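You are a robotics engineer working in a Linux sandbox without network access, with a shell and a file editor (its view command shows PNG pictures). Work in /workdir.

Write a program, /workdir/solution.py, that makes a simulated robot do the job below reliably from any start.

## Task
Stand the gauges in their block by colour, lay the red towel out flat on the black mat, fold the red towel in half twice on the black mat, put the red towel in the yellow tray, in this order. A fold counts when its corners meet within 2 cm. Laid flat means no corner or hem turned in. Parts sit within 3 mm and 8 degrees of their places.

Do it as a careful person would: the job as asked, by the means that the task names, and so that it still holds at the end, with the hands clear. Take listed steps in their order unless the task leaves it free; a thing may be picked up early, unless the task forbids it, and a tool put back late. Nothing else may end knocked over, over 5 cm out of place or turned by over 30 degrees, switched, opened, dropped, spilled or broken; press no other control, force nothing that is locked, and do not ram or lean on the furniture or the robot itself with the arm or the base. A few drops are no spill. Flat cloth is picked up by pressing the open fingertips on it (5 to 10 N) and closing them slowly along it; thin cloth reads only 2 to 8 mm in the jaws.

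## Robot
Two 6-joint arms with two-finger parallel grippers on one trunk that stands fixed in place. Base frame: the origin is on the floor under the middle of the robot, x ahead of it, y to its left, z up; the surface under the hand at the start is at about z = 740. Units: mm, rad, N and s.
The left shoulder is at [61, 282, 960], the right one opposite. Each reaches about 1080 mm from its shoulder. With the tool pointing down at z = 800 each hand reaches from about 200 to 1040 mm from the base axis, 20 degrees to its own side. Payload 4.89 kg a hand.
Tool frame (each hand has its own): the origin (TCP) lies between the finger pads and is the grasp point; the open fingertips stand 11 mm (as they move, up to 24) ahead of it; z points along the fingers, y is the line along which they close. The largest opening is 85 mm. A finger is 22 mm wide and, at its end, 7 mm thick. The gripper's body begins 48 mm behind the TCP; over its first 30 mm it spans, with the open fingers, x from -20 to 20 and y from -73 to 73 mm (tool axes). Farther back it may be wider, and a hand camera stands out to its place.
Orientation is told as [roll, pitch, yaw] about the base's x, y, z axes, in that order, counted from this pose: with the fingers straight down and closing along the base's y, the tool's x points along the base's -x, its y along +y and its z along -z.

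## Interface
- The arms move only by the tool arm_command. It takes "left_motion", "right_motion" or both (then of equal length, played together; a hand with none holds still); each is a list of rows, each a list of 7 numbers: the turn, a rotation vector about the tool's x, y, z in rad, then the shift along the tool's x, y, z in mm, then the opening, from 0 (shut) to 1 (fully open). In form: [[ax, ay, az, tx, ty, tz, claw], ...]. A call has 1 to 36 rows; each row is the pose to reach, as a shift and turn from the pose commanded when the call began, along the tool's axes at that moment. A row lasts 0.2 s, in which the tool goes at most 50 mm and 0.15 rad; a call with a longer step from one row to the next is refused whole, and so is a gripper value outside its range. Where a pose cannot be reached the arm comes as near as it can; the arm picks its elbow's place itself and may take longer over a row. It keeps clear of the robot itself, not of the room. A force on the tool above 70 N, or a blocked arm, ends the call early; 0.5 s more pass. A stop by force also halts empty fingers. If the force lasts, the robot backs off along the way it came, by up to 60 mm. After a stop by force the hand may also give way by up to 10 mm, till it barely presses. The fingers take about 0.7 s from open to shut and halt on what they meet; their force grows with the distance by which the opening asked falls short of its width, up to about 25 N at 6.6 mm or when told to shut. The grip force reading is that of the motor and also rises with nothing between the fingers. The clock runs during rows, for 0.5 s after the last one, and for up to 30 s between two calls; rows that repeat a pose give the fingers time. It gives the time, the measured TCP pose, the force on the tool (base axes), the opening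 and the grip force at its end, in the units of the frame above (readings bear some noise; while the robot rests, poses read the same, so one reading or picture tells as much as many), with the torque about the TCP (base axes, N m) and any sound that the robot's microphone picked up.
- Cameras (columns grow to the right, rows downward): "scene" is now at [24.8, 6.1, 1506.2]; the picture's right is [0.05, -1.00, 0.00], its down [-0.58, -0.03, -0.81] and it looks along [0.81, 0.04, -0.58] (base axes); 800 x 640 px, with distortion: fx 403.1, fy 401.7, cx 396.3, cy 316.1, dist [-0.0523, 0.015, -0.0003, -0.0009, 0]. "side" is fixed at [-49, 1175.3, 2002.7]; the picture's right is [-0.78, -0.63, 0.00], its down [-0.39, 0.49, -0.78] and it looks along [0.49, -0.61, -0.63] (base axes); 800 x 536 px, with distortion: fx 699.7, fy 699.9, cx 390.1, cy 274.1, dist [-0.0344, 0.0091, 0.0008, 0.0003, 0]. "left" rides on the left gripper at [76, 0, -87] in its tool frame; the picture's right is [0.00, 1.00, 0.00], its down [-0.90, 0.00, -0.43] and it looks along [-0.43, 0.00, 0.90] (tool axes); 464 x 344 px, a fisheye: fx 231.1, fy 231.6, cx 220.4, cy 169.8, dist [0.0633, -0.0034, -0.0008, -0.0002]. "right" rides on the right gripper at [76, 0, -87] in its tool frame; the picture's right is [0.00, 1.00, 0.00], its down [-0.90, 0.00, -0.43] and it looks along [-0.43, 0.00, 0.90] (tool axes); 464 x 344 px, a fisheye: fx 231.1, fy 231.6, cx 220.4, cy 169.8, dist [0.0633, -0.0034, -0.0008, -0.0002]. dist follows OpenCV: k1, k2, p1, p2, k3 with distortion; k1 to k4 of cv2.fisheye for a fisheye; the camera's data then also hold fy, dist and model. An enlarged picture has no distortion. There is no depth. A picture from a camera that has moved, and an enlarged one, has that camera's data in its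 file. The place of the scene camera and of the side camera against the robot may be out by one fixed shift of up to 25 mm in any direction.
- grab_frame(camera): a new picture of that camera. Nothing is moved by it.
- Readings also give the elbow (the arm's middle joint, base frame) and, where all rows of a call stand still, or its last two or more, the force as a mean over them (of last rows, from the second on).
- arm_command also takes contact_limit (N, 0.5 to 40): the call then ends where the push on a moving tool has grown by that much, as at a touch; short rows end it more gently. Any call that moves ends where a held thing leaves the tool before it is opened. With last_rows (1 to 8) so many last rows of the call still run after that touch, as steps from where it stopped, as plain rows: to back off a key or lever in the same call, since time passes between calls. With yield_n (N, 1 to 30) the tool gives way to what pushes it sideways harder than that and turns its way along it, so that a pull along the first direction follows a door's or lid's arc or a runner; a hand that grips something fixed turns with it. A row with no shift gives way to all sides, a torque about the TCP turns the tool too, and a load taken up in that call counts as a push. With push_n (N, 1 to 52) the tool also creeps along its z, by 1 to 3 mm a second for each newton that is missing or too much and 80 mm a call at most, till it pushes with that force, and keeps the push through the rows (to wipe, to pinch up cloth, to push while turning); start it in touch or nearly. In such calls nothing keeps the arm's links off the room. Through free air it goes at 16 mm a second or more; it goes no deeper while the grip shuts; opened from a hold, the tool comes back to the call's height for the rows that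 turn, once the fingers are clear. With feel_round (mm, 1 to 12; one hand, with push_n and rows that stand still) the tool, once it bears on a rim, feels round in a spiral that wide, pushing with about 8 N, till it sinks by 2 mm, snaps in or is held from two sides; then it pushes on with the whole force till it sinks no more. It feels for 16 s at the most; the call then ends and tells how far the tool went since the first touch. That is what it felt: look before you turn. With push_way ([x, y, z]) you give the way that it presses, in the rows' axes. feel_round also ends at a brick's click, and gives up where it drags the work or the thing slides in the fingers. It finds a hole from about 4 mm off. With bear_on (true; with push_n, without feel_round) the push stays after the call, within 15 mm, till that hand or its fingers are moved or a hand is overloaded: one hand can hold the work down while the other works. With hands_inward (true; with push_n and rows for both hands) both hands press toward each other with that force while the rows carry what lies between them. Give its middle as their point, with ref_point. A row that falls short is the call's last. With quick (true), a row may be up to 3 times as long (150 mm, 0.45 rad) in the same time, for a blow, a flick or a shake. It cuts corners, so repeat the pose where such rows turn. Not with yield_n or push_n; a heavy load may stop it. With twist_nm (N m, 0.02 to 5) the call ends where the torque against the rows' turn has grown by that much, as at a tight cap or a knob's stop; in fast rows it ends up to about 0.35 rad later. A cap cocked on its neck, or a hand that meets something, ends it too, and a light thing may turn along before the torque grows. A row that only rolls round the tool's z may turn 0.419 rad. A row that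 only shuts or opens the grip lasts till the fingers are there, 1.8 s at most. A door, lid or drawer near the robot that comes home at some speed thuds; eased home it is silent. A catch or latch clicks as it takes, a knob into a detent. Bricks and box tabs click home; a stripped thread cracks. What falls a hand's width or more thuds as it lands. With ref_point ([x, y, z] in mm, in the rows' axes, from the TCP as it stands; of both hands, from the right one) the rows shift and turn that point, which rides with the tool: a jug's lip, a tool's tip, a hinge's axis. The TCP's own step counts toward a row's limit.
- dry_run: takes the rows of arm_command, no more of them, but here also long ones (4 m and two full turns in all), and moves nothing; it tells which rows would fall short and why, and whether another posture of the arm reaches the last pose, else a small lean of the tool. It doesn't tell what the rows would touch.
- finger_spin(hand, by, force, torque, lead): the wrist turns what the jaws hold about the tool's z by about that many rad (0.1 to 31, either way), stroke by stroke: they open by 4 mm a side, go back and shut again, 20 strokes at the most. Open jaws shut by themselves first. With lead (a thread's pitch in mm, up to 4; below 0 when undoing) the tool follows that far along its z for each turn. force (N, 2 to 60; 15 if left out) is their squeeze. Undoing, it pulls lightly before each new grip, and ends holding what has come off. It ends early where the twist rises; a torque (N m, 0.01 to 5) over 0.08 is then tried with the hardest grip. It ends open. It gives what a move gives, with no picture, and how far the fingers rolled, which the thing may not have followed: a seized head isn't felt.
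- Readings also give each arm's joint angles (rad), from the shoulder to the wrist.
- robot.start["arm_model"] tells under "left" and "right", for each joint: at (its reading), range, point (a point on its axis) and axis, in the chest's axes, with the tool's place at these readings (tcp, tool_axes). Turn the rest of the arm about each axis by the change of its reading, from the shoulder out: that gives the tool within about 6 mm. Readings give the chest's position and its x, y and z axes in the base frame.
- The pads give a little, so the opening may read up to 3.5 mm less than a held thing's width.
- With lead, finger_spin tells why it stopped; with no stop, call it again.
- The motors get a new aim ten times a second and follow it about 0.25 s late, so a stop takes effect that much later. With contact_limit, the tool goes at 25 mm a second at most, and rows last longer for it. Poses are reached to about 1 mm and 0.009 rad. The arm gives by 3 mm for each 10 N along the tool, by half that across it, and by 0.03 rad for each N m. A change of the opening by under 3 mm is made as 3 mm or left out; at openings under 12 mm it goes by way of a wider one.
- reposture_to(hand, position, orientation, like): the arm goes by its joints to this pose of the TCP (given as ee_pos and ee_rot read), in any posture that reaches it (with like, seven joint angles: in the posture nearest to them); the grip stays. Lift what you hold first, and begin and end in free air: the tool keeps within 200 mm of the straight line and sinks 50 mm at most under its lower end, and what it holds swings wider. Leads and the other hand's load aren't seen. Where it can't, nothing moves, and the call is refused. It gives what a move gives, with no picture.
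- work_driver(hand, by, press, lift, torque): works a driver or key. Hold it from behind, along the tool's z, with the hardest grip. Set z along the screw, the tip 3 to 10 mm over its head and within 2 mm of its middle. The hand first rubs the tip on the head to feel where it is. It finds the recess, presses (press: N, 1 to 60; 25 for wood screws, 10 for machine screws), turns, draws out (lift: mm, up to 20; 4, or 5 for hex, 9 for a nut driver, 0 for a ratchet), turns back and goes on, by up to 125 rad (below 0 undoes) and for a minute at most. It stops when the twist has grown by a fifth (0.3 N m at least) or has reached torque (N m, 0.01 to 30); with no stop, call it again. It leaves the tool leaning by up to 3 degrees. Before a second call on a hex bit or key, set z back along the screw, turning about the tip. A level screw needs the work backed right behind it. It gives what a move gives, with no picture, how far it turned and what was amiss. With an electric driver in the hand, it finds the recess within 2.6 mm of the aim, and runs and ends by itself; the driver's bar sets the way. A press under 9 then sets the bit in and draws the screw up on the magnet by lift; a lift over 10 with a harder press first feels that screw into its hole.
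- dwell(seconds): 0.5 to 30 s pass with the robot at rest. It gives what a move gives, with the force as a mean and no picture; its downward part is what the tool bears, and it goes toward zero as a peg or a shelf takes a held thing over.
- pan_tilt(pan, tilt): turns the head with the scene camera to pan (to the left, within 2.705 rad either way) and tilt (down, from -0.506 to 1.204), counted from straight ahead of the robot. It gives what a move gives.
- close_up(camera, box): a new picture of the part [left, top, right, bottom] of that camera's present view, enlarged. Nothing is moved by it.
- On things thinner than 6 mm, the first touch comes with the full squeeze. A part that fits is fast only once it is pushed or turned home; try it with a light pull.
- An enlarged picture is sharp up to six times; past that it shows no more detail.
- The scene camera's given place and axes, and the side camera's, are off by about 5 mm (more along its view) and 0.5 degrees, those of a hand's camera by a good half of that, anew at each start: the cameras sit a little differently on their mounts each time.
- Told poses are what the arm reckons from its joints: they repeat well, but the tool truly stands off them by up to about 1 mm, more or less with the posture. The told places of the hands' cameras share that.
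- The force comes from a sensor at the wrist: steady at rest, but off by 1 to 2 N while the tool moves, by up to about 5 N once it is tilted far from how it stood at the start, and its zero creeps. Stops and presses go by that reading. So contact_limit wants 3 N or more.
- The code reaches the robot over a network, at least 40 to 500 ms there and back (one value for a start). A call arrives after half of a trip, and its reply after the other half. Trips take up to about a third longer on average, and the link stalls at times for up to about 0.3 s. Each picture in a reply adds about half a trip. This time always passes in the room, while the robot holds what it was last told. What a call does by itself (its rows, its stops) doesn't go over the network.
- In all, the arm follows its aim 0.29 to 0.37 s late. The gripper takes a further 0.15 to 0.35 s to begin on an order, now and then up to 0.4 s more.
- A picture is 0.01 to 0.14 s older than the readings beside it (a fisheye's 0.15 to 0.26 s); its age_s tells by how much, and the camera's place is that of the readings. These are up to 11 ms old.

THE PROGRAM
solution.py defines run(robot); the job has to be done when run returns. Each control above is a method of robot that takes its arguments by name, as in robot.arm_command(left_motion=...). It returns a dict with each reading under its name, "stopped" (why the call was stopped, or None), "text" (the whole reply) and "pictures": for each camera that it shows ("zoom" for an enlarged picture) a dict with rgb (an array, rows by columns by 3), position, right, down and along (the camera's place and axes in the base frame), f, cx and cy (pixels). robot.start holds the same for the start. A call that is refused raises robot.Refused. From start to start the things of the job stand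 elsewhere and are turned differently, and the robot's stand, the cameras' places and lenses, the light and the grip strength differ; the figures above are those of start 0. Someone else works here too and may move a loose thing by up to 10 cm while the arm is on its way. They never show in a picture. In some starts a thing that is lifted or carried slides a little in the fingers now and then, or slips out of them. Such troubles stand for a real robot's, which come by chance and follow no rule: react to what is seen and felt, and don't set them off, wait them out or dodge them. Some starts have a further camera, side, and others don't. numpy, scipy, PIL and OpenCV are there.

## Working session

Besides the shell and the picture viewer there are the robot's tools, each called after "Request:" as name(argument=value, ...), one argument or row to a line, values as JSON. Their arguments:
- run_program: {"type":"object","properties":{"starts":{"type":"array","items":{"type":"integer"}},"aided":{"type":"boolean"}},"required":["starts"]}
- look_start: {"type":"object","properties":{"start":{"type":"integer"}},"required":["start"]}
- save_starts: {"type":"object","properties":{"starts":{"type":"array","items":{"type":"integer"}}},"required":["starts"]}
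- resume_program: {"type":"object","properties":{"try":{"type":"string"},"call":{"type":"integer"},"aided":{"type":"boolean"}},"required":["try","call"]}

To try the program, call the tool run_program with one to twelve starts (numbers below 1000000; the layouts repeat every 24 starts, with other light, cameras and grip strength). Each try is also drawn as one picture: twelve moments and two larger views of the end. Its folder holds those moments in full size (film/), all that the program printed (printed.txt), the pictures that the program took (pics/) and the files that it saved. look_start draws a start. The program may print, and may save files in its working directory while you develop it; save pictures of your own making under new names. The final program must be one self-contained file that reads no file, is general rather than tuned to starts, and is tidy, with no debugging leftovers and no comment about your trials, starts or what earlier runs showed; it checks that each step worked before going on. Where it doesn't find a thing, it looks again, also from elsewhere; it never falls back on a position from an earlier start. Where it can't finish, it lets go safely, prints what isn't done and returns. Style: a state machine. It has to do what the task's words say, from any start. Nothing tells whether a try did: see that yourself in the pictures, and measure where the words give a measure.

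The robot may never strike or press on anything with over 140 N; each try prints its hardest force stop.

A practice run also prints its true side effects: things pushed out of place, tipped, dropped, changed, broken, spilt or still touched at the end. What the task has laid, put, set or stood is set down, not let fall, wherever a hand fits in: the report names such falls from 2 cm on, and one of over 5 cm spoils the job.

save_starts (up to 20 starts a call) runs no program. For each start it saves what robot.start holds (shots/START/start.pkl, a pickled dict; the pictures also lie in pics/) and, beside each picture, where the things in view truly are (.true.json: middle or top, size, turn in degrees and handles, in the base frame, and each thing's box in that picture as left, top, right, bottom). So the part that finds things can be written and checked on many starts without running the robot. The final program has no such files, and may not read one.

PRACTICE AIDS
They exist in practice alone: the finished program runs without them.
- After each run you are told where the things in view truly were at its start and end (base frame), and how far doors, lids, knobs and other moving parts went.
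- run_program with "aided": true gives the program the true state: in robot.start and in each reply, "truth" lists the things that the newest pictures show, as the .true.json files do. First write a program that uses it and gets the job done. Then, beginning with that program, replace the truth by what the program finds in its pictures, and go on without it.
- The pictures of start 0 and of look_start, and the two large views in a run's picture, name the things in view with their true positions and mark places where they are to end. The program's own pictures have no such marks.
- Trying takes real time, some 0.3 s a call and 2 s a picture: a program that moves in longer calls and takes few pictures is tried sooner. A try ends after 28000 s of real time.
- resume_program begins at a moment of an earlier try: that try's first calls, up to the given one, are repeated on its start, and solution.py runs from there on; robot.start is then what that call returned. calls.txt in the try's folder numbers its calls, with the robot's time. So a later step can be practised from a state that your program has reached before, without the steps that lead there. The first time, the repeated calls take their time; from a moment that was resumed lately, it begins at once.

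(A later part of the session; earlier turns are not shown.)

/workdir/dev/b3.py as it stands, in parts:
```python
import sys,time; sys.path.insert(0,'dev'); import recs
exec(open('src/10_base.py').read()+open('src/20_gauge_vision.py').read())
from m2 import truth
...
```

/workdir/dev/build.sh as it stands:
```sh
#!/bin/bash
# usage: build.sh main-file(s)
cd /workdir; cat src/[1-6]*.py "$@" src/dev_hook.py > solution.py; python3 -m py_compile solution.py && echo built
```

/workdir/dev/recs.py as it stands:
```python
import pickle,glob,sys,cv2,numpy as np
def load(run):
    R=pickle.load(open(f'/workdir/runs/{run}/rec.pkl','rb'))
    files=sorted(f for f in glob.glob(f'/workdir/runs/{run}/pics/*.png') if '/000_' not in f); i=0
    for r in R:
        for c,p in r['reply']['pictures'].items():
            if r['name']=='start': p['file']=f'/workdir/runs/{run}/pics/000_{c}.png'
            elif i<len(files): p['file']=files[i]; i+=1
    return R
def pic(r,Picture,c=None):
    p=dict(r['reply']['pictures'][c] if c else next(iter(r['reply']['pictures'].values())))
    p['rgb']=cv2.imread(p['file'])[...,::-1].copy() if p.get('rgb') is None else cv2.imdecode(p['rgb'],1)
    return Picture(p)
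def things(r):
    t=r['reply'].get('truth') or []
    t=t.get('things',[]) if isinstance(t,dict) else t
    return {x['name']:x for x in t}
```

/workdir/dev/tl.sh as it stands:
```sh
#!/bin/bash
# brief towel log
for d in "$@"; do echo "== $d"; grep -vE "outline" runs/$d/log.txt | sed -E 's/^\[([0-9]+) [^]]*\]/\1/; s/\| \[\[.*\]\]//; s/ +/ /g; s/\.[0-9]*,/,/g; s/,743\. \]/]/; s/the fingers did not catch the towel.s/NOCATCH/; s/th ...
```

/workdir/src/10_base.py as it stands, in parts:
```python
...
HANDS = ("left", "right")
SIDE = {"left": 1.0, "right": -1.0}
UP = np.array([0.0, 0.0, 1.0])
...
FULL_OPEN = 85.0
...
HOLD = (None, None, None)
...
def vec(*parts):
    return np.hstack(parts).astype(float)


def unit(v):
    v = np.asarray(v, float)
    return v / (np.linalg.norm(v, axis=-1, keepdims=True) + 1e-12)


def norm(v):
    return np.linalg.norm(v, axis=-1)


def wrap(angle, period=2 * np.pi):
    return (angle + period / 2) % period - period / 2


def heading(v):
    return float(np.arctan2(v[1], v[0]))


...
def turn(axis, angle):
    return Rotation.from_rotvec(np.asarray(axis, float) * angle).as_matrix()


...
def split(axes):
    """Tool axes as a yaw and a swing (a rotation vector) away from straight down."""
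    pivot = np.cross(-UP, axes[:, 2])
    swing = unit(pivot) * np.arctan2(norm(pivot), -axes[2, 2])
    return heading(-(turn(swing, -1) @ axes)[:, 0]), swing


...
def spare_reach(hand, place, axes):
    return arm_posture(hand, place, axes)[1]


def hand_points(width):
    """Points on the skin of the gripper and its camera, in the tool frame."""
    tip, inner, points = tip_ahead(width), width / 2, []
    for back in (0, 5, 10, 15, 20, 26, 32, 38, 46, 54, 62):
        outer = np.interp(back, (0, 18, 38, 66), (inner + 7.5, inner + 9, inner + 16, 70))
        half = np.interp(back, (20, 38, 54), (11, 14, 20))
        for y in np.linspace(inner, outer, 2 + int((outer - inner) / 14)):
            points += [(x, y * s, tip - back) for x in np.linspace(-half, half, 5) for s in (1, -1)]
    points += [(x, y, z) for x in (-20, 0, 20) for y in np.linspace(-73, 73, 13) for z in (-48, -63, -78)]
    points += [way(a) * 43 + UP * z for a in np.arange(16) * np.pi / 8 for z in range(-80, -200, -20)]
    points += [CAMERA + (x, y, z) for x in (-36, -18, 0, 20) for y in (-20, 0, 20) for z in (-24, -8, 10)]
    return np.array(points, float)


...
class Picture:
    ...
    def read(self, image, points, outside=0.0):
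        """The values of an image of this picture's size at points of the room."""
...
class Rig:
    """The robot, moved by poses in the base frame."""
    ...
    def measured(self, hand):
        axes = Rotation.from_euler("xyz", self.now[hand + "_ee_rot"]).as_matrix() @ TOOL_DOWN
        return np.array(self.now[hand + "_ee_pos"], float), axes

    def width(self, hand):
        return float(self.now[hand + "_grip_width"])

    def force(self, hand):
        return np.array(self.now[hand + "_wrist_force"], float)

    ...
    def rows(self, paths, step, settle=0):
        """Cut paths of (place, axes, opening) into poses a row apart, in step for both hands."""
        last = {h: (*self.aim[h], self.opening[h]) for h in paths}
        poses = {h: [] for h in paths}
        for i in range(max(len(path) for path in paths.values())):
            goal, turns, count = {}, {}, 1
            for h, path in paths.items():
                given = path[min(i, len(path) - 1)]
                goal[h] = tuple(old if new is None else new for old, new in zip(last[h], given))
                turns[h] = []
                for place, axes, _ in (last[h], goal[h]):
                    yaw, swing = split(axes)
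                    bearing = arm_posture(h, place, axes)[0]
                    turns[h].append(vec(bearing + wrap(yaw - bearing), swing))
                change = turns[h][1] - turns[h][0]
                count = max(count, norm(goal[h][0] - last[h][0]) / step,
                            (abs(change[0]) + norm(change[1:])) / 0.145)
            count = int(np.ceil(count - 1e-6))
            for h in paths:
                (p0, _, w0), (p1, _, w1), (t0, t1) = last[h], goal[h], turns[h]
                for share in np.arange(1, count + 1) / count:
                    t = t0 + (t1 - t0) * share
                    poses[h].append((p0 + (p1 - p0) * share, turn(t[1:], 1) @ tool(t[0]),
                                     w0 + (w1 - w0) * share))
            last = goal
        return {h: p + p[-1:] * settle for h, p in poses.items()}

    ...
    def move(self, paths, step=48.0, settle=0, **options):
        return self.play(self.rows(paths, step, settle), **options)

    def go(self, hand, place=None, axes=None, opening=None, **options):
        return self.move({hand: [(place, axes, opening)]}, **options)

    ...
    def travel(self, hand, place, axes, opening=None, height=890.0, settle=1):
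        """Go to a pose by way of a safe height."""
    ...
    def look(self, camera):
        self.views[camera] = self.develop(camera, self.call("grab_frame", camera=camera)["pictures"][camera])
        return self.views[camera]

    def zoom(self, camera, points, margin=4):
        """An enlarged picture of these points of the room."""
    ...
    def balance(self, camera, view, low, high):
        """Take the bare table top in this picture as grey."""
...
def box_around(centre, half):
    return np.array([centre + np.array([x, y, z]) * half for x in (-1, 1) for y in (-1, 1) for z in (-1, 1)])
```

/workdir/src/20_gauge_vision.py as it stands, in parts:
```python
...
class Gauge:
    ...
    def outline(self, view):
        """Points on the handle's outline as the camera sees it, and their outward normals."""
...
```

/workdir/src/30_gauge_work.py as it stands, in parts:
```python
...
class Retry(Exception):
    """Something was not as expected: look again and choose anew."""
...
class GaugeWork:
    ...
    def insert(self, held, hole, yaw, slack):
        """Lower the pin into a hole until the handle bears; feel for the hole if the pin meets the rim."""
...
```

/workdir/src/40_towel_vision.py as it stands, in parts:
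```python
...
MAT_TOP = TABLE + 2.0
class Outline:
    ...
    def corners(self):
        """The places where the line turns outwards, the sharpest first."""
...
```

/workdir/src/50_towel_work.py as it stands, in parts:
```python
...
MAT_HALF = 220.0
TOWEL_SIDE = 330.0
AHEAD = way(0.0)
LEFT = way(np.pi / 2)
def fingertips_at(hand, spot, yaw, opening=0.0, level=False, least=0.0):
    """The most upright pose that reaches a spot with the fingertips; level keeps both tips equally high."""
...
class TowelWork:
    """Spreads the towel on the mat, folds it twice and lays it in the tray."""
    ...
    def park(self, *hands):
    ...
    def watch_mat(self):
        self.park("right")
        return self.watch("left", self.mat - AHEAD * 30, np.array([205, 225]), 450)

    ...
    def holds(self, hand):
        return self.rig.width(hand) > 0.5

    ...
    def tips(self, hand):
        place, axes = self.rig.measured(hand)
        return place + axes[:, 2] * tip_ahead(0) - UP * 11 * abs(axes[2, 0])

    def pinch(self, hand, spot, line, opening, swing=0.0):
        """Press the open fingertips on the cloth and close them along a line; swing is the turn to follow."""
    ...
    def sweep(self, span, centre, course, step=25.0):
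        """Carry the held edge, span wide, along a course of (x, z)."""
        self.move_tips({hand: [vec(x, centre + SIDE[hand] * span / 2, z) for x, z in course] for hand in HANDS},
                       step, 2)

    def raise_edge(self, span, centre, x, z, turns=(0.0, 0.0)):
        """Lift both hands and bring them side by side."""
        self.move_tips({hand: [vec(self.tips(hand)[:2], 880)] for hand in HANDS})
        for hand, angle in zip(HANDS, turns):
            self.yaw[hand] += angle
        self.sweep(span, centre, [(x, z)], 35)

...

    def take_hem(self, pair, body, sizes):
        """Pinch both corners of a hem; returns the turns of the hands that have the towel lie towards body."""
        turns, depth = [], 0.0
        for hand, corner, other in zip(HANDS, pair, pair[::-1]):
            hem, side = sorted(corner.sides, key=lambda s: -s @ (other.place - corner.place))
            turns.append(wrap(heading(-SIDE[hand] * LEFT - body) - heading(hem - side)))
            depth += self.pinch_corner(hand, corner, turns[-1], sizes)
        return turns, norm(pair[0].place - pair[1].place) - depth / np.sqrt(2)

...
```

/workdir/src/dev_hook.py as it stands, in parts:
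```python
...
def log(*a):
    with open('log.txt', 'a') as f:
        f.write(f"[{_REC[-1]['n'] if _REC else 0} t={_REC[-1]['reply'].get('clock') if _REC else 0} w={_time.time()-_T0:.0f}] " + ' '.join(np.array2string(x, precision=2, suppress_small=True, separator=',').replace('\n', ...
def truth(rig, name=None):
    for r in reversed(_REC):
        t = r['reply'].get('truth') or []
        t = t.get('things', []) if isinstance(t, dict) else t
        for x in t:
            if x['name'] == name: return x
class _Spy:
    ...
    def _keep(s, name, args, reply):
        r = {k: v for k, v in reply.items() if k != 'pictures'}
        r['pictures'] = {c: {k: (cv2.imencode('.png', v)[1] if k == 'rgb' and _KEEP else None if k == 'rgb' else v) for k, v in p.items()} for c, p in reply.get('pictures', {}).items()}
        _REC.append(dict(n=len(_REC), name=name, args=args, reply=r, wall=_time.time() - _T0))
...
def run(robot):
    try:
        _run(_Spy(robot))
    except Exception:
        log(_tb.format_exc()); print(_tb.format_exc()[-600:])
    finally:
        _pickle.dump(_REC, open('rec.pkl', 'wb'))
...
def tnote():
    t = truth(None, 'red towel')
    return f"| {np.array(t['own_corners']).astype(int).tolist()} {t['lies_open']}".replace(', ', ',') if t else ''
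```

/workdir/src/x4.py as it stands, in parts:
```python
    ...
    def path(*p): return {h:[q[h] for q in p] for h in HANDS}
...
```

```bash
cd /workdir; cat > dev/strip.py <<'E'
"""strip.py out cols size run[:first[:last]] ... : zoom pictures labelled with the call number"""
import sys,cv2,numpy as np; sys.path.insert(0,'/workdir/dev'); import recs
out,cols,size=sys.argv[1],int(sys.argv[2]),int(sys.argv[3]); tiles=[]
for a in sys.argv[4:]:
    p=a.split(':'); R=recs.load(p[0]); lo=int(p[1]) if len(p)>1 and p[1] else 1; hi=int(p[2]) if len(p)>2 else 10**6; row=[]
    for r in R[lo:hi+1]:
        z=r['reply']['pictures'].get('zoom')
        if z and 'file' in z:
            im=cv2.imread(z['file']); h,w=im.shape[:2]; im=im[:,(w-h)//2:(w+h)//2]
            if r['args']['camera']!='scene': im=im[::-1,::-1]
            im=cv2.resize(im,(size,size),interpolation=cv2.INTER_AREA)
            cv2.putText(im,f"{p[0].split('start')[1]}:{r['n']}{r['args']['camera'][0]}",(2,14),0,0.5,(0,0,0),3); cv2.putText(im,f"{p[0].split('start')[1]}:{r['n']}{r['args']['camera'][0]}",(2,14),0,0.5,(0,255,255),1); row.append(im)
    tiles+=row
tiles+=[np.zeros_like(tiles[0])]*(-len(tiles)%cols)
cv2.imwrite(out,np.vstack([np.hstack(tiles[i:i+cols]) for i in range(0,len(tiles),cols)]))
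E
python3 dev/strip.py /tmp/a.png 7 270 009_start0::41 009_start14::45 009_start8::64 009_start5 009_start2::37
```

```text
(no output)
```

View /tmp/a.png

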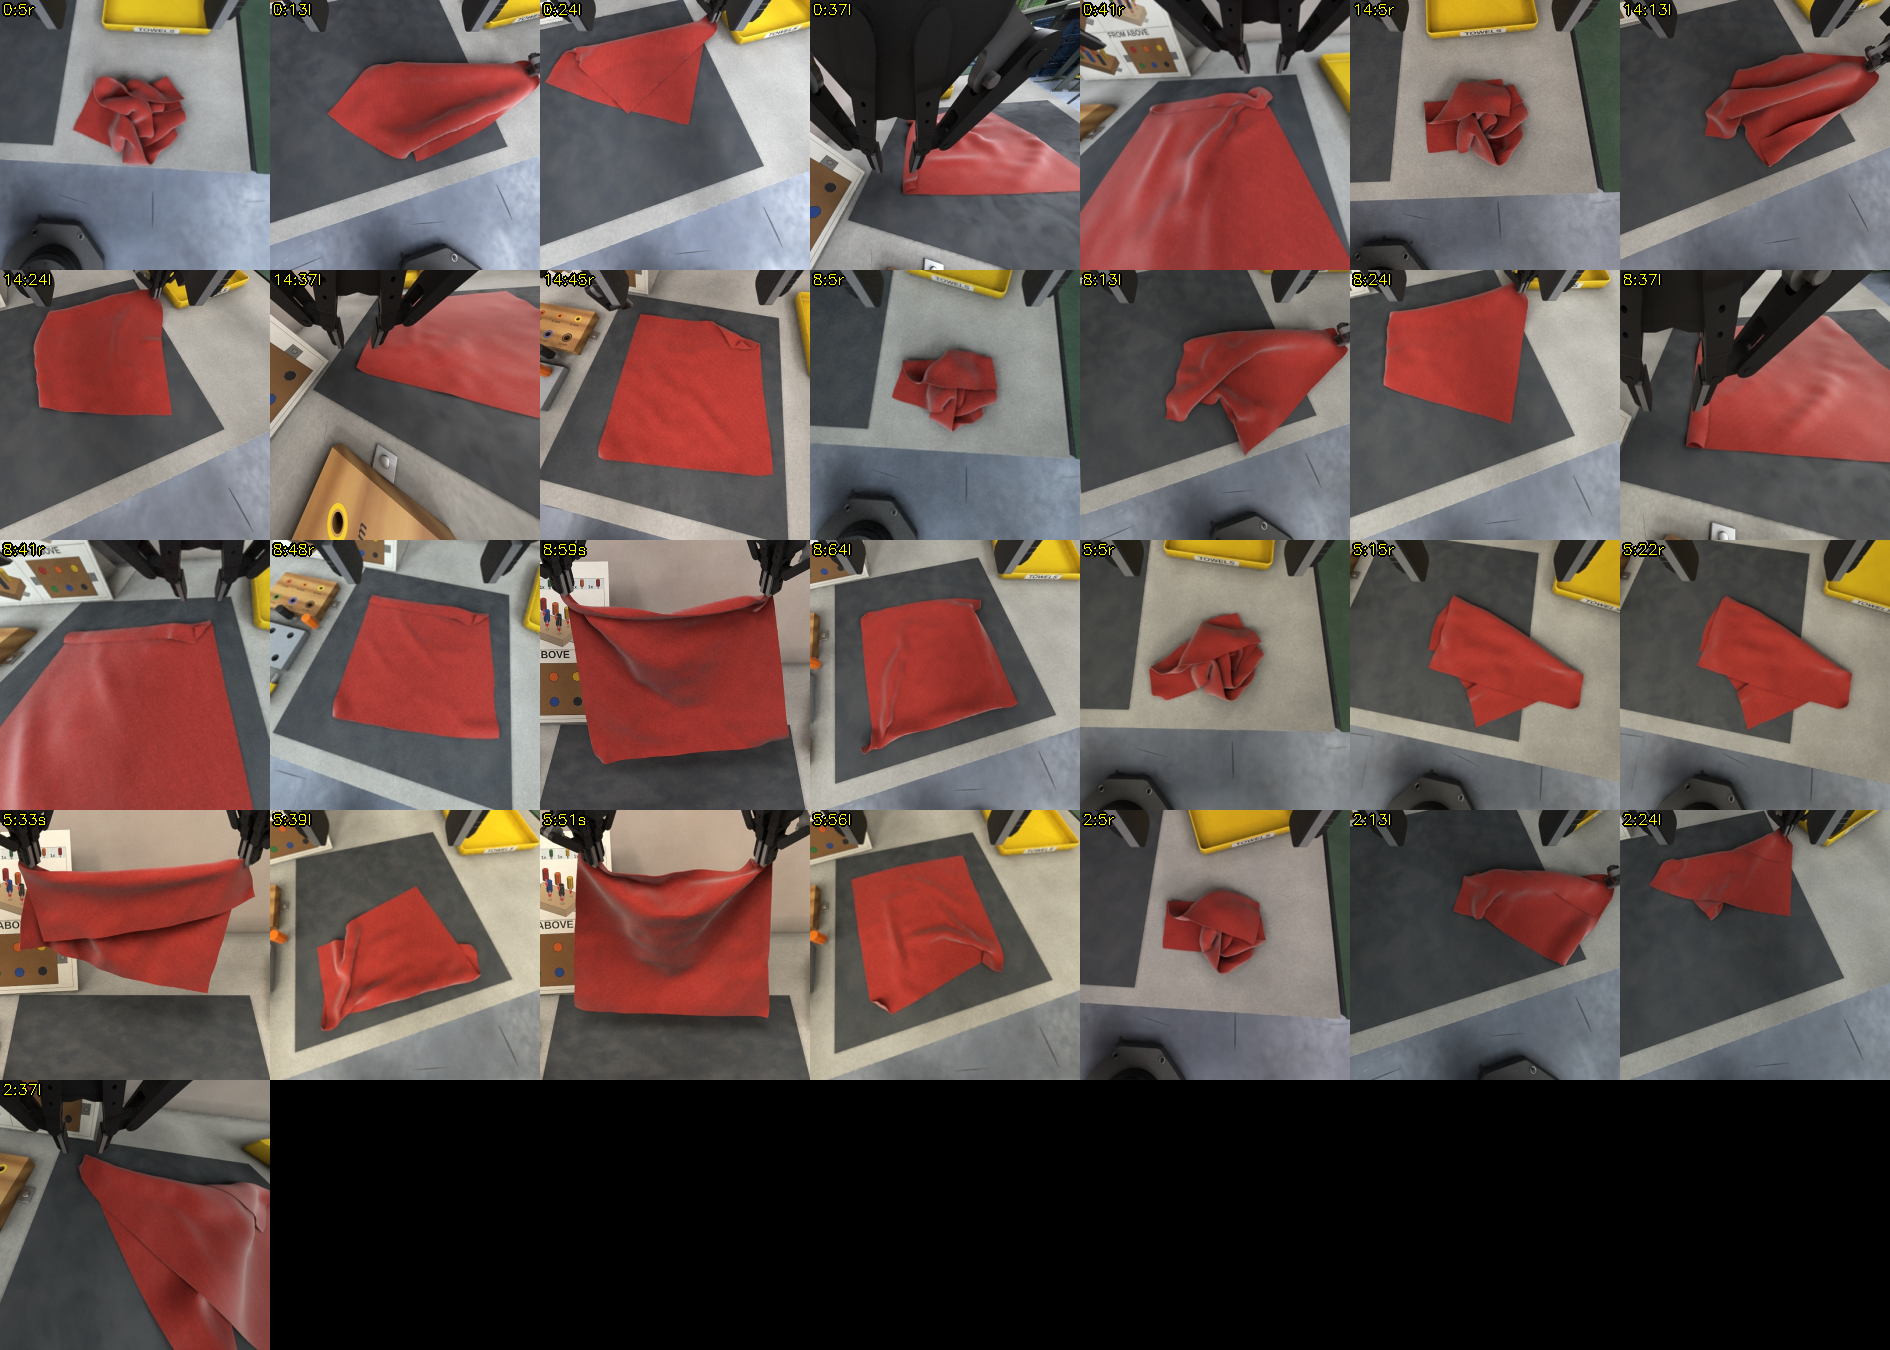

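```bash
cd /workdir; cat > dev/calls.py <<'E'
import sys; sys.path.insert(0,'/workdir/dev'); import recs, numpy as np
R=recs.load(sys.argv[1])
for r in R[int(sys.argv[2]):int(sys.argv[3])+1]:
    p=r['reply']; t=recs.things(r).get('red towel'); a=r['args']
    if r['name']!='arm_command': print(r['n'],r['name']); continue
    o=f"{r['n']} "+' '.join(f"{k[:4]}={len(v) if 'motion' in k else v}" for k,v in a.items() if k!='push_way')
    for h in ('left','right'):
        if h+'_motion' in a: o+=f" {h[0].upper()}{[round(v) for v in p[h+'_ee_pos']]} w{p[h+'_grip_width']} F{[round(v) for v in p[h+'_wrist_force']]}"
    if t and len(sys.argv)>4: o+=' '+str(np.array(t['own_corners']).astype(int).tolist())
    extra=[l for l in p['text'].split('\n') if not any(l.startswith(k) for k in ('clock','left_','right_','chest','head','left joints','right joints','truth'))]
    print(o.replace(', ',','),' | '.join(extra)[:330])
E
python3 dev/calls.py 009_start14 32 44 t; python3 dev/calls.py 009_start14 51 54 t; python3 dev/calls.py 009_start2 158 161 t
```

```text
32 left=26 righ=26 L[969,71,781] w2.5 F[-1,0,1] R[973,-212,780] w2.5 F[-1,0,0] [[974,69,755],[682,54,743],[718,-267,743],[979,-205,749]] 
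33 left=1 righ=1 L[968,69,776] w2.5 F[-1,-1,6] R[973,-213,774] w2.5 F[-1,0,0] [[974,67,752],[682,54,743],[718,-267,743],[979,-206,746]] 
34 left=14 righ=14 L[987,70,773] w40.0 F[0,0,1] R[992,-214,773] w40.3 F[0,0,0] [[972,75,752],[682,54,743],[718,-267,743],[973,-201,757]] left hand out of reach, approached as far as the arm can: row 8 (row 8: joint 3 at its end (1 is at the shoulder); short by 12.0 mm and 0.0 rad) | right hand out of reach, approached as far as the arm can: row 8 (row 8: joint 3 at its end (1 is at the shoulder); short by 11.0 mm and 0.0 rad)
35 righ=15 R[990,-214,816] w40.3 F[0,0,0] [[972,75,752],[682,54,743],[718,-267,743],[972,-203,758]] right hand out of reach, approached as far as the arm can: row 2 (row 2: joint 3 at its end (1 is at the shoulder); short by 43.0 mm and 0.0 rad)
36 left=13 L[985,71,832] w40.0 F[0,0,1] [[1001,79,752],[682,54,743],[718,-267,743],[970,-201,760]] left hand out of reach, approached as far as the arm can: row 2 (row 2: joint 3 at its end (1 is at the shoulder); short by 20.0 mm and 0.0 rad)
37 close_up
38 left=14 L[982,73,865] w85.1 F[0,0,0] [[1002,79,751],[682,54,743],[718,-267,743],[968,-189,763]] left hand out of reach, approached as far as the arm can: row 2 (row 2: joint 3 at its end (1 is at the shoulder); short by 34.0 mm and 0.0 rad)
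39 righ=13 R[722,-258,777] w36.4 F[0,0,0] [[1002,79,751],[682,54,743],[718,-267,743],[968,-189,763]] 
40 righ=4 cont=3.5 R[723,-258,767] w36.4 F[-1,-1,1] [[1002,79,751],[682,54,743],[718,-267,743],[968,-189,763]] stopped in row 4 (right hand): the force on the tool changed by as much as was asked; the commanded pose now lies on the row's line, as far along as the tool got
41 righ=13 push=7 R[724,-257,767] w0.0 F[2,1,8] [[1002,79,751],[683,53,743],[725,-261,742],[965,-191,763]] 
42 righ=3 R[723,-258,779] w0.0 F[0,0,0] [[1002,79,751],[683,53,743],[718,-267,743],[965,-191,763]] stopped in row 3 (right hand): the held thing left the tool; the commanded pose is now the measured one
43 left=13 L[980,73,888] w85.1 F[0,0,0] [[1002,79,751],[683,53,743],[718,-267,743],[965,-191,763]] left hand out of reach, approached as far as the arm can: row 1 (row 1: joint 3 at its end (1 is at the shoulder); short by 12.0 mm and 0.0 rad)
44 righ=13 R[832,-93,1066] w85.1 F[0,0,0] [[1002,79,751],[683,53,743],[718,-267,743],[965,-191,763]] 
51 righ=12 R[720,-264,779] w24.1 F[0,0,0] [[993,86,749],[687,49,753],[712,-260,743],[960,-186,763]] 
52 righ=4 cont=3.5 R[720,-264,767] w23.5 F[-1,0,2] [[993,86,749],[687,49,753],[712,-260,743],[960,-186,763]] stopped in row 4 (right hand): the force on the tool changed by as much as was asked; the commanded pose now lies on the row's line, as far along as the tool got
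53 righ=13 push=7 R[720,-264,767] w1.7 F[0,0,8] [[993,86,749],[687,49,753],[711,-262,742],[960,-186,763]] 
54 righ=3 R[720,-264,779] w0.0 F[0,0,-1] [[993,86,749],[687,49,753],[709,-262,743],[960,-186,763]] 
158 left=20 L[772,194,778] w36.4 F[1,-1,-1] [[679,214,743],[975,173,756],[994,-106,761],[681,-102,743]] 
159 left=4 cont=3.5 L[772,194,766] w36.4 F[1,0,1] [[679,214,743],[975,173,756],[994,-106,761],[681,-102,743]] stopped in row 4 (left hand): the force on the tool changed by as much as was asked; the commanded pose now lies on the row's line, as far along as the tool got
160 left=13 push=7 L[773,194,767] w0.7 F[1,1,7] [[687,215,743],[971,174,756],[993,-105,762],[681,-102,743]] 
161 left=3 L[772,194,778] w0.0 F[1,0,-1] [[686,214,743],[971,173,756],[993,-105,762],[681,-102,743]] stopped in row 3 (left hand): the held thing left the tool; the commanded pose is now the measured one
```

```bash
cd /workdir
python3 - <<'E'
p='src/10_base.py'; s=open(p).read()
s=s.replace('''def hand_points(width):''','''def within_reach(hand, place, axes):
    """The place, drawn towards the shoulder as far as the arm's length demands."""
    inwards = unit(vec((60, 420 * SIDE[hand]) - place[:2], 0))
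    for _ in range(40):
        if spare_reach(hand, place, axes) > 3 or spare_reach(hand, place + inwards, axes) <= spare_reach(hand, place, axes):
            break
        place = place + inwards * 4
    return place


def hand_points(width):''')
s=s.replace('''                goal[h] = tuple(old if new is None else new for old, new in zip(last[h], given))
''','''                place, axes, opening = (old if new is None else new for old, new in zip(last[h], given))
                goal[h] = (place if given[0] is None else within_reach(h, place, axes), axes, opening)
''')
open(p,'w').write(s)
E
cat > src/xlib.py <<'E'
def begin(robot):
    st=dict(robot.start); st['pictures']={c:robot.grab_frame(camera=c)['pictures'][c] for c in ('left','right')}
    robot.call=None; robot.pan_tilt(pan=0.0,tilt=0.66); st['pictures']['scene']=robot.grab_frame(camera='scene')['pictures']['scene']
    robot.start=st; rig=Rig(robot); w=TowelWork(rig); w.mat=np.array(truth(rig,'black mat')['top'],float)
    return rig,w
def own(): return np.array(truth(None,'red towel')['own_corners'],float)
def tipshot(rig,h):
    p,a=rig.measured(h); return rig.zoom(h,box_around(p+a[:,2]*22,np.array([34,34,20])))
E
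cat > src/x7.py <<'E'
def run(robot):
    rig,w=begin(robot); w.park(*HANDS)
    tests=[('right',2,20,36,0),('left',1,27,40,1),('right',2,27,40,2),('left',1,20,36,3)]
    for h,k,inset,opening,style in tests:
        rig.look('scene'); C=own(); c=vec(C[k][:2],MAT_TOP); d=unit(vec((C[(k+2)%4]-c)[:2],0)); spot=c+d*inset
        log('TEST',h,k,inset,opening,style,tnote())
        bearing = heading(spot - (60, 420 * SIDE[h], 0)); yaw=bearing+wrap(heading(d)+np.pi/2-bearing,np.pi); w.yaw[h]=yaw
        place,axes=fingertips_at(h,spot,yaw,opening,True)
        rig.travel(h, place + UP * 12, axes, opening, height=850.0)
        rig.go(h, place - UP * 6, step=5, contact_limit=3.5)
        for part in (vec(1,1,1,0.875,0.75,0.625,0.5,0.5,0.5),vec(0.375,0.25,0.125,0,0,0,0)):
            rig.move({h:[(None,None,opening*s) for s in part]},push_n=7,bear_on=True); rig.aim[h]=(rig.measured(h)[0],axes)
            tipshot(rig,h); log('closing',rig.width(h),rig.force(h),tnote())
        rig.go(h,rig.aim[h][0]+UP*15,step=10,settle=1)
        rig.go(h,rig.aim[h][0]+UP*45+d*15,step=15,settle=1); tipshot(rig,h); log('up',rig.width(h),tnote())
        if not w.holds(h): w.park(h); continue
        end=c+d*(inset+opening/2-3); base=fingertips_at(h,end,yaw)[0]
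        if style==0:
            rig.go(h,base+UP*5,step=12); rig.move({h:[(None,None,50.)]},settle=4)
        elif style==1:
            rig.go(h,base+UP*22+d*5,step=12); rig.move({h:[(None,None,85.)]},settle=5)
        elif style==2:
            rig.move({h:[(base+UP*10-d*6,None,None),(base+UP*1,None,None)]},step=8); p=rig.aim[h][0]
            rig.move({h:[(p,None,0.)]*3+[(p-d*(opening/2+5)*s,None,(opening+4)*s) for s in np.linspace(0,1,9)[1:]]+[HOLD]*3},push_n=5); rig.aim[h]=(rig.measured(h)[0],axes)
        else:
            lean=turn(np.cross(d,UP),0.9)@axes
            rig.go(h,end+UP*16-lean[:,2]*24,lean,step=12); rig.move({h:[(None,None,30.)]},settle=4)
        tipshot(rig,h); log('opened',tnote())
        rig.go(h,rig.aim[h][0]+UP*50-d*(30 if style==3 else 0),step=15); w.park(h)
        rig.zoom('scene',box_around(c+d*40,np.array([65,65,10]))); log('done',tnote())
E
dev/build.sh src/xlib.py src/x7.py
```

```text
built
```

Request:
resume_program(
  try="009_start14",
  call=45,
  aided=true,
)

```text
start 14: the program ran to its end; ended at 252 s after 59 calls; force stops 0; side effects: none; picture: runs/010_start14/film.png
truly, at the start (base frame, mm): red pin gauge middle [717.0, 318.0, 750.0], turned -177.0 degrees; orange pin gauge middle [807.0, 220.0, 774.0], turned -90.0 degrees; yellow pin gauge middle [670.0, 206.0, 770.0], turned -164.0 degrees; green pin gauge middle [848.0, 299.0, 770.0], turned -2.0 degrees; blue pin gauge middle [670.0, 351.0, 770.0], turned -129.0 degrees; black pin gauge middle [847.0, 239.0, 770.0], turned 3.0 degrees; red towel middle [739.0, -459.0, 759.0], its own corners [[736.0, -489.0, 741.0], [766.0, -545.0, 762.0], [738.0, -514.0, 766.0], [676.0, -359.0, 741.0]], 24% lying open; black mat top [850.0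, -70.0, 742.0], turned -90.0 degrees; towel tray top [1039.0, -463.0, 744.0], turned -86.0 degrees
truly, at the end (base frame, mm): red pin gauge middle [717.0, 318.0, 750.0], turned -177.0 degrees; orange pin gauge middle [807.0, 220.0, 774.0], turned -90.0 degrees; yellow pin gauge middle [670.0, 206.0, 770.0], turned -164.0 degrees; green pin gauge middle [848.0, 299.0, 770.0], turned -2.0 degrees; blue pin gauge middle [670.0, 351.0, 770.0], turned -129.0 degrees; black pin gauge middle [847.0, 239.0, 770.0], turned 3.0 degrees; red towel middle [843.0, -83.0, 744.0], its own corners [[985.0, 88.0, 750.0], [681.0, 49.0, 743.0], [706.0, -254.0, 743.0], [956.0, -181.0, 763.0]], 94% lying open; black mat top [850.0, -70.0, 742.0], turned -90.0 degrees; towel tray top [1039.0, -463.0, 744.0], turned -86.0 degrees; grey drip stand middle [780.0, 270.0, 752.0], turned -90.0 degrees
```

```bash
cd /workdir; sed -E 's/^\[([0-9]+) [^]]*\]/\1/' runs/010_start14/log.txt | cut -c1-150; sed -i "s/files=sorted(f for f in glob.glob(f'\/workdir\/runs\/{run}\/pics\/\*.png') if '\/000_' not in f); i=0/files=sorted((f for f in glob.glob(f'\/workdir\/runs\/{run}\/pics\/*.png') if '\/000_' not in f),key=lambda f:int(f.split('\/')[-1].split('_')[0])); i=len(files)-sum(len(r['reply']['pictures']) for r in R[1:])/" dev/recs.py; python3 dev/strip.py /tmp/a.png 5 300 010_start14
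```

```text
6 TEST right 2 20 36 0 | [[1002,79,751],[683,53,743],[718,-267,743],[965,-191,763]] 0.94
10 closing 17.60 [-0.6,-0.4, 7.4] | [[1002,79,751],[683,53,743],[725,-260,742],[965,-191,763]] 0.94
12 closing 0.00 [-0.1,-0.7, 7.2] | [[1001,79,751],[682,49,743],[727,-256,743],[965,-189,763]] 0.94
15 up 0.00 | [[1001,79,751],[682,49,743],[716,-269,743],[965,-189,763]] 0.95
17 TEST left 1 27 40 1 | [[1001,79,751],[682,49,743],[716,-269,743],[965,-189,763]] 0.95
21 closing 19.90 [-1.6, 1. , 8.1] | [[1000,80,750],[690,43,742],[716,-269,743],[965,-189,763]] 0.95
23 closing 3.90 [0.3,0.8,7.8] | [[994,82,750],[696,37,742],[712,-264,743],[963,-188,763]] 0.94
26 up 2.50 | [[991,84,750],[708,26,792],[710,-261,743],[961,-186,763]] 0.92
29 opened | [[991,84,750],[684,47,743],[710,-261,743],[961,-186,763]] 0.95
32 done | [[991,84,750],[684,47,743],[710,-261,743],[961,-186,763]] 0.95
33 TEST right 2 27 40 2 | [[991,84,750],[684,47,743],[710,-261,743],[961,-186,763]] 0.95
37 closing 19.60 [-2.1,-2.4, 6.7] | [[991,84,750],[684,47,743],[717,-254,742],[961,-186,763]] 0.95
39 closing 0.00 [-2.2,-0.4, 6.8] | [[991,84,750],[684,47,743],[721,-249,743],[961,-186,763]] 0.95
42 up 0.00 | [[991,84,750],[684,47,743],[711,-260,743],[961,-186,763]] 0.95
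44 TEST left 1 20 36 3 | [[991,84,750],[684,47,743],[711,-260,743],[961,-186,763]] 0.95
48 closing 17.60 [-1.8, 1.1, 6.8] | [[989,85,751],[692,42,742],[709,-258,743],[960,-185,763]] 0.95
50 closing 2.50 [-1.7, 1.4, 8.4] | [[985,88,751],[697,37,742],[706,-254,743],[956,-181,763]] 0.93
53 up 2.50 | [[985,88,750],[707,28,793],[706,-254,743],[956,-181,763]] 0.91
56 opened | [[985,88,750],[708,27,743],[706,-254,743],[956,-181,763]] 0.93
59 done | [[985,88,750],[681,49,743],[706,-254,743],[956,-181,763]] 0.94
```

View /tmp/a.png

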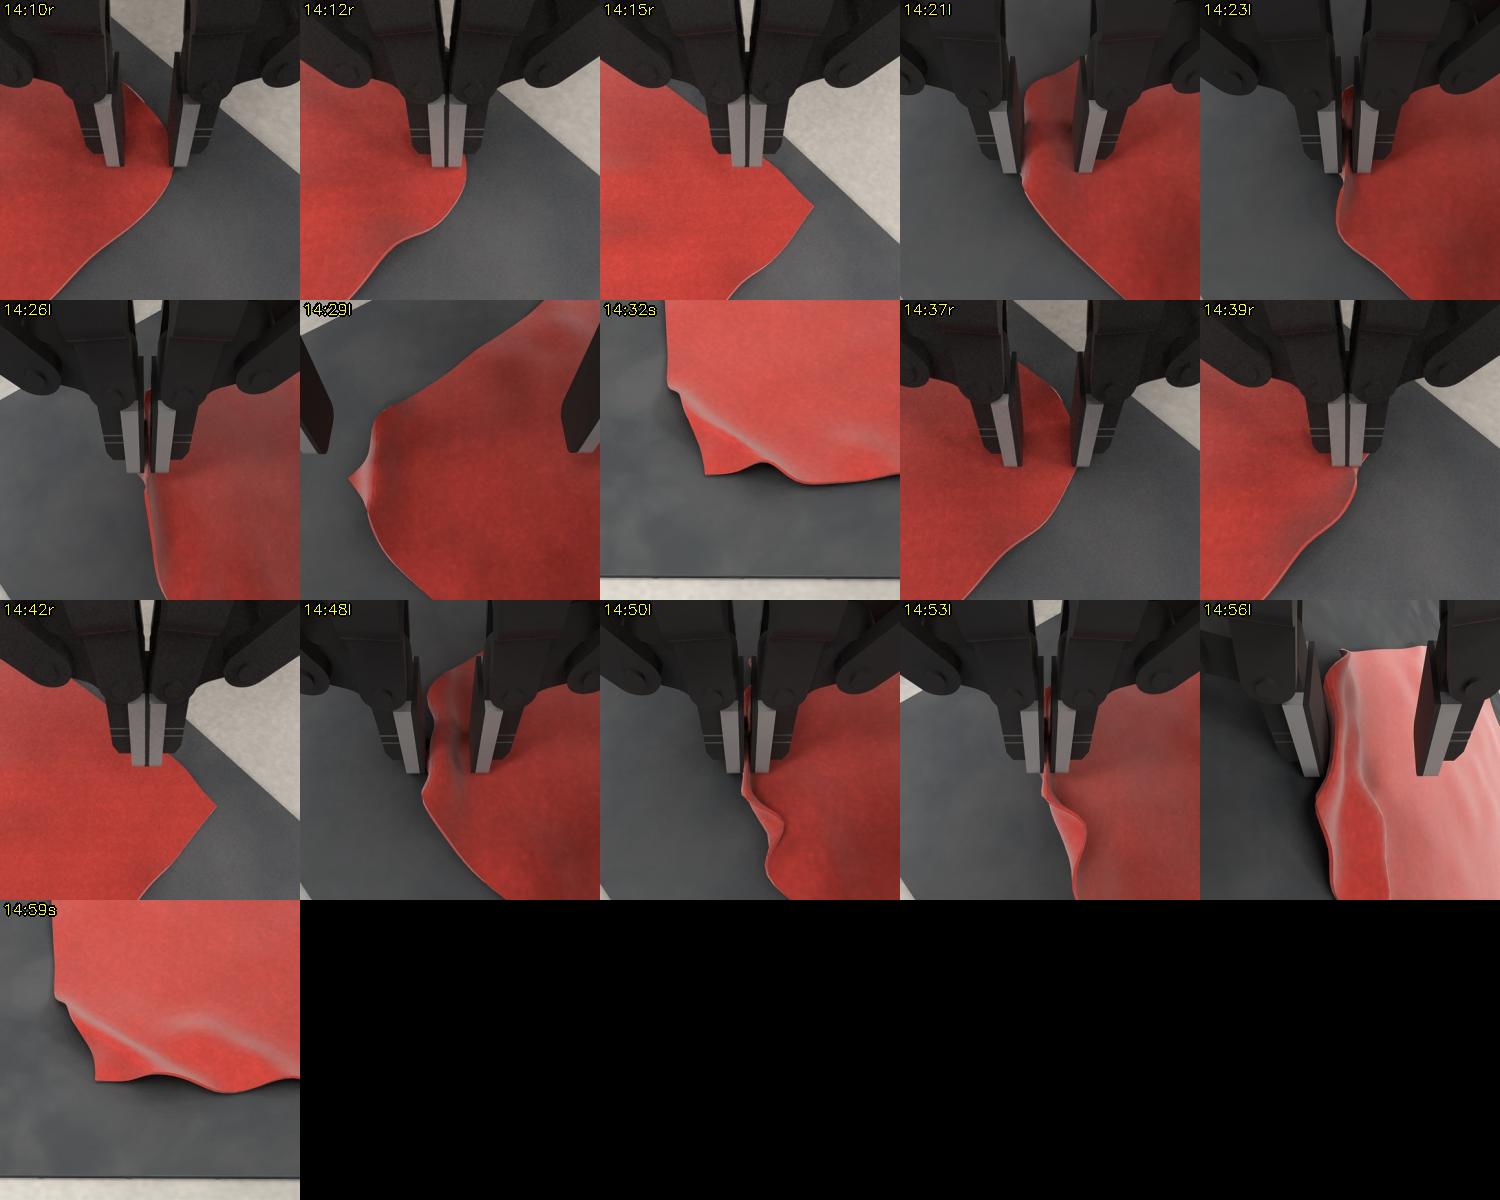

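```bash
cd /workdir
python3 - <<'E'
p='src/50_towel_work.py'; s=open(p).read()
a=s.index('    def take_hem(')
s=s[:a]+'''    def take_hem(self, pair, hems, body, skew=1.17, opening=36.0):
        """Pinch both corners of a hem, for laying it so that the towel lies towards body.

        Returns the turns that the hands have to make, and each grip's offset from its corner by then.
        """
        turns, offsets = [], []
        along = (opening / 2 + 3) * np.array([np.sin(skew), np.cos(skew)])
        along += 12 * np.cos(2 * skew) * np.array([np.cos(skew), -np.sin(skew)])
        for hand, corner, other, goal in zip(HANDS, pair, pair[::-1], hems):
            old = np.array(sorted(corner.sides, key=lambda s: -s @ (other.place - corner.place)))
            new = np.array([goal, body])
            line, across = np.array([np.sin(skew), np.cos(skew)]), np.array([np.cos(skew), -np.sin(skew)])
            turns.append(wrap(heading(across @ new) - heading(across @ old)))
            if not self.pinch(hand, corner.place + along @ old, line @ old, opening, turns[-1]):
                raise Retry("the fingers did not catch the towel's corner")
            offsets.append((along + line * (opening / 2 - 3)) @ new)
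        return turns, offsets

    def drop_corners(self):
        """Open both hands wide just above the cloth, and raise them."""
        rig = self.rig
        rig.move({hand: [(None, None, FULL_OPEN)] for hand in HANDS}, settle=6)
        log('opened', tnote())
        rig.move({hand: [(rig.aim[hand][0] + UP * 70, None, None)] for hand in HANDS}, step=20)

    def lay_out(self, pair, skew):
        """Hang the towel from a hem and draw it onto the mat towards the robot."""
        rig, y = self.rig, self.mat[1]
        self.park("left")
        turns, offsets = self.take_hem(pair, (-LEFT, LEFT), AHEAD, skew)
        span = TOWEL_SIDE - norm(offsets[0] - offsets[1]) - 6
        self.raise_edge(span, y, 900, 1095, turns)
        log('hanging', span, rig.force('left'), rig.force('right'), tnote())
        rig.zoom('scene', box_around(vec(900, y, 930), np.array([0, 220, 200])))
        near = self.mat[0] - MAT_HALF + 25 + offsets[0][0]
        self.sweep(span, y, [(1020, 1095), (1010, 1040), (900, 945), (770, 825), (near + 30, 772), (near, 760)])
        log('laid', tnote())
        rig.zoom('scene', box_around(vec(720, y, 750), np.array([100, 200, 20])))
        self.drop_corners()

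    def fold_towards_robot(self, outline, skew):
        rig = self.rig
        corners = sorted(outline.corners()[:4], key=lambda c: c.place[0])
        near, far = (sorted(pair, key=lambda c: -c.place[1]) for pair in (corners[:2], corners[2:]))
        hem = unit(near[1].place - near[0].place)
        self.park("left")
        turns, offsets = self.take_hem(far, (hem, -hem), np.cross(UP, hem), skew)
        starts = [self.tips(hand) for hand in HANDS]
        ends = [corner.place + offset for corner, offset in zip(near, offsets)]
        paths = {hand: [] for hand in HANDS}
        for share in np.linspace(0, 1, 13)[1:]:
            for hand, start, end, angle in zip(HANDS, starts, ends, turns):
                spot = start + (end - start) * (1 - np.cos(share * np.pi)) / 2
                spot[1] = start[1] + (end[1] - start[1]) * min(1, 3 * share)
                spot[2] = MAT_TOP + 18 + 0.34 * norm(end - start) * np.sin(share * np.pi)
                paths[hand].append((*fingertips_at(hand, spot, self.yaw[hand] + angle * share), None))
        rig.move({h: p[:6] for h, p in paths.items()}, step=20)
        rig.zoom('scene', box_around(vec(800, self.mat[1], 780), np.array([160, 200, 50])))
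        rig.move({h: p[6:] for h, p in paths.items()}, step=20, settle=2)
        log('folded', rig.width('left'), rig.width('right'), tnote())
        rig.zoom('scene', box_around(vec(720, self.mat[1], 750), np.array([100, 200, 20])))
        self.drop_corners()
'''
open(p,'w').write(s)
E
cat > src/x8.py <<'E'
def run(robot):
    rig,w=begin(robot); w.park(*HANDS)
    o=w.watch_mat(); rig.balance('left',o.view,(600,-400),(1050,300)); o=w.watch_mat()
    pair=sorted(sorted(o.corners()[:4],key=lambda c:c.place[0])[:2],key=lambda c:-c.place[1])
    w.lay_out(pair,1.17); o=w.watch_mat()
    w.fold_towards_robot(o,1.17); o=w.watch_mat()
E
dev/build.sh src/xlib.py src/x8.py
```

```text
built
```

Request:
resume_program(
  try="009_start14",
  call=45,
  aided=true,
)

```text
start 14: the program ran to its end; ended at 185 s after 18 calls; force stops 0; side effects: shop towel is still touched; picture: runs/011_start14/film.png
truly, at the start (base frame, mm): red pin gauge middle [717.0, 318.0, 750.0], turned -177.0 degrees; orange pin gauge middle [807.0, 220.0, 774.0], turned -90.0 degrees; yellow pin gauge middle [670.0, 206.0, 770.0], turned -164.0 degrees; green pin gauge middle [848.0, 299.0, 770.0], turned -2.0 degrees; blue pin gauge middle [670.0, 351.0, 770.0], turned -129.0 degrees; black pin gauge middle [847.0, 239.0, 770.0], turned 3.0 degrees; red towel middle [739.0, -459.0, 759.0], its own corners [[736.0, -489.0, 741.0], [766.0, -545.0, 762.0], [738.0, -514.0, 766.0], [676.0, -359.0, 741.0]], 24% lying open; black mat top [850.0, -70.0, 742.0], turned -90.0 degrees; towel tray top [1039.0, -463.0, 744.0], turned -86.0 degrees
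truly, at the end (base frame, mm): red pin gauge middle [717.0, 318.0, 750.0], turned -177.0 degrees; orange pin gauge middle [807.0, 220.0, 774.0], turned -90.0 degrees; yellow pin gauge middle [670.0, 206.0, 770.0], turned -164.0 degrees; green pin gauge middle [848.0, 299.0, 770.0], turned -2.0 degrees; blue pin gauge middle [670.0, 351.0, 770.0], turned -129.0 degrees; black pin gauge middle [847.0, 239.0, 770.0], turned 3.0 degrees; red towel middle [850.0, -86.0, 744.0], its own corners [[996.0, 81.0, 751.0], [691.0, 43.0, 755.0], [710.0, -258.0, 743.0], [960.0, -188.0, 763.0]], 94% lying open; black mat top [850.0, -70.0, 742.0], turned -90.0 degrees; towel tray top [1039.0, -463.0, 744.0], turned -86.0 degrees; grey drip stand middle [780.0, 270.0, 752.0], turned -90.0 degrees; yellow tray middle [1039.0, -463.0, 755.0], turned -86.0 degrees
Traceback (most recent call last):
  File "solution.py", line 1441, in run
    _run(_Spy(robot))
    ~~~~^^^^^^^^^^^^^
  File "solution.py", line 1409, in run
    w.lay_out(pair,1.17); o=w.watch_mat()
    ~~~~~~~~~^^^^^^^^^^^
  File "solution.py", line 1364, in lay_out
    turns, offsets = self.take_hem(pair, (-LEFT, LEFT), AHEAD, skew)
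                     ~~~~~~~~~~~~~^^^^^^^^^^^^^^^^^^^^^^^^^^^^^^^^^^
  File "solution.py", line 1349, in take_hem
    raise Retry("the fingers did not catch the towel's corner")
<run_path>.Retry: the fingers did not catch the towel's corner
```

```bash
cd /workdir; d=$(ls runs | tail -1); sed -E 's/^\[([0-9]+) [^]]*\]/\1/' runs/$d/log.txt | cut -c1-260; python3 dev/strip.py /tmp/a.png 4 400 $d:8
```

```text
7 outline 0.96 [([1009.0, 84.0], 0.8, [330, 160]), ([674.0, 56.0], 1.2, [320, 330]), ([713.0, -273.0], 1.4, [250, 320]), ([986.0, -246.0], 1.5, [130, 270])] | [[1002,79,751],[683,53,743],[718,-267,743],[965,-191,763]] 0.94
9 outline 0.96 [([1009.0, 84.0], 0.8, [330, 160]), ([675.0, 56.0], 1.1, [320, 330]), ([713.0, -272.0], 1.3, [270, 320]), ([986.0, -245.0], 1.6, [120, 270])] | [[1002,79,751],[683,53,743],[718,-267,743],[965,-191,763]] 0.94
14 pinch left [691.84, 41.98,743.  ] open 36.00 lean 0.00 w 2.50 | [[998,81,750],[691,43,755],[711,-258,743],[961,-189,763]] 0.94
18 pinch right [ 725.8 ,-255.38, 743.  ] open 36.00 lean 0.00 w 0.00 | [[996,81,751],[692,43,755],[710,-258,743],[960,-188,763]] 0.94
18 Traceback (most recent call last):
  File "solution.py", line 1441, in run
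    _run(_Spy(robot))
    ~~~~^^^^^^^^^^^^^
  File "solution.py", line 1409, in run
    w.lay_out(pair,1.17); o=w.watch_mat()
    ~~~~~~~~~^^^^^^^^^^^
  File "solution.py", line 1364, in lay_out
    turns, offsets = self.take_hem(pair, (-LEFT, LEFT), AHEAD, skew)
                     ~~~~~~~~~~~~~^^^^^^^^^^^^^^^^^^^^^^^^^^^^^^^^^^
  File "solution.py", line 1349, in take_hem
    raise Retry("the fingers did not catch the towel's corner")
<run_path>.Retry: the fingers did not catch the towel's corner
```

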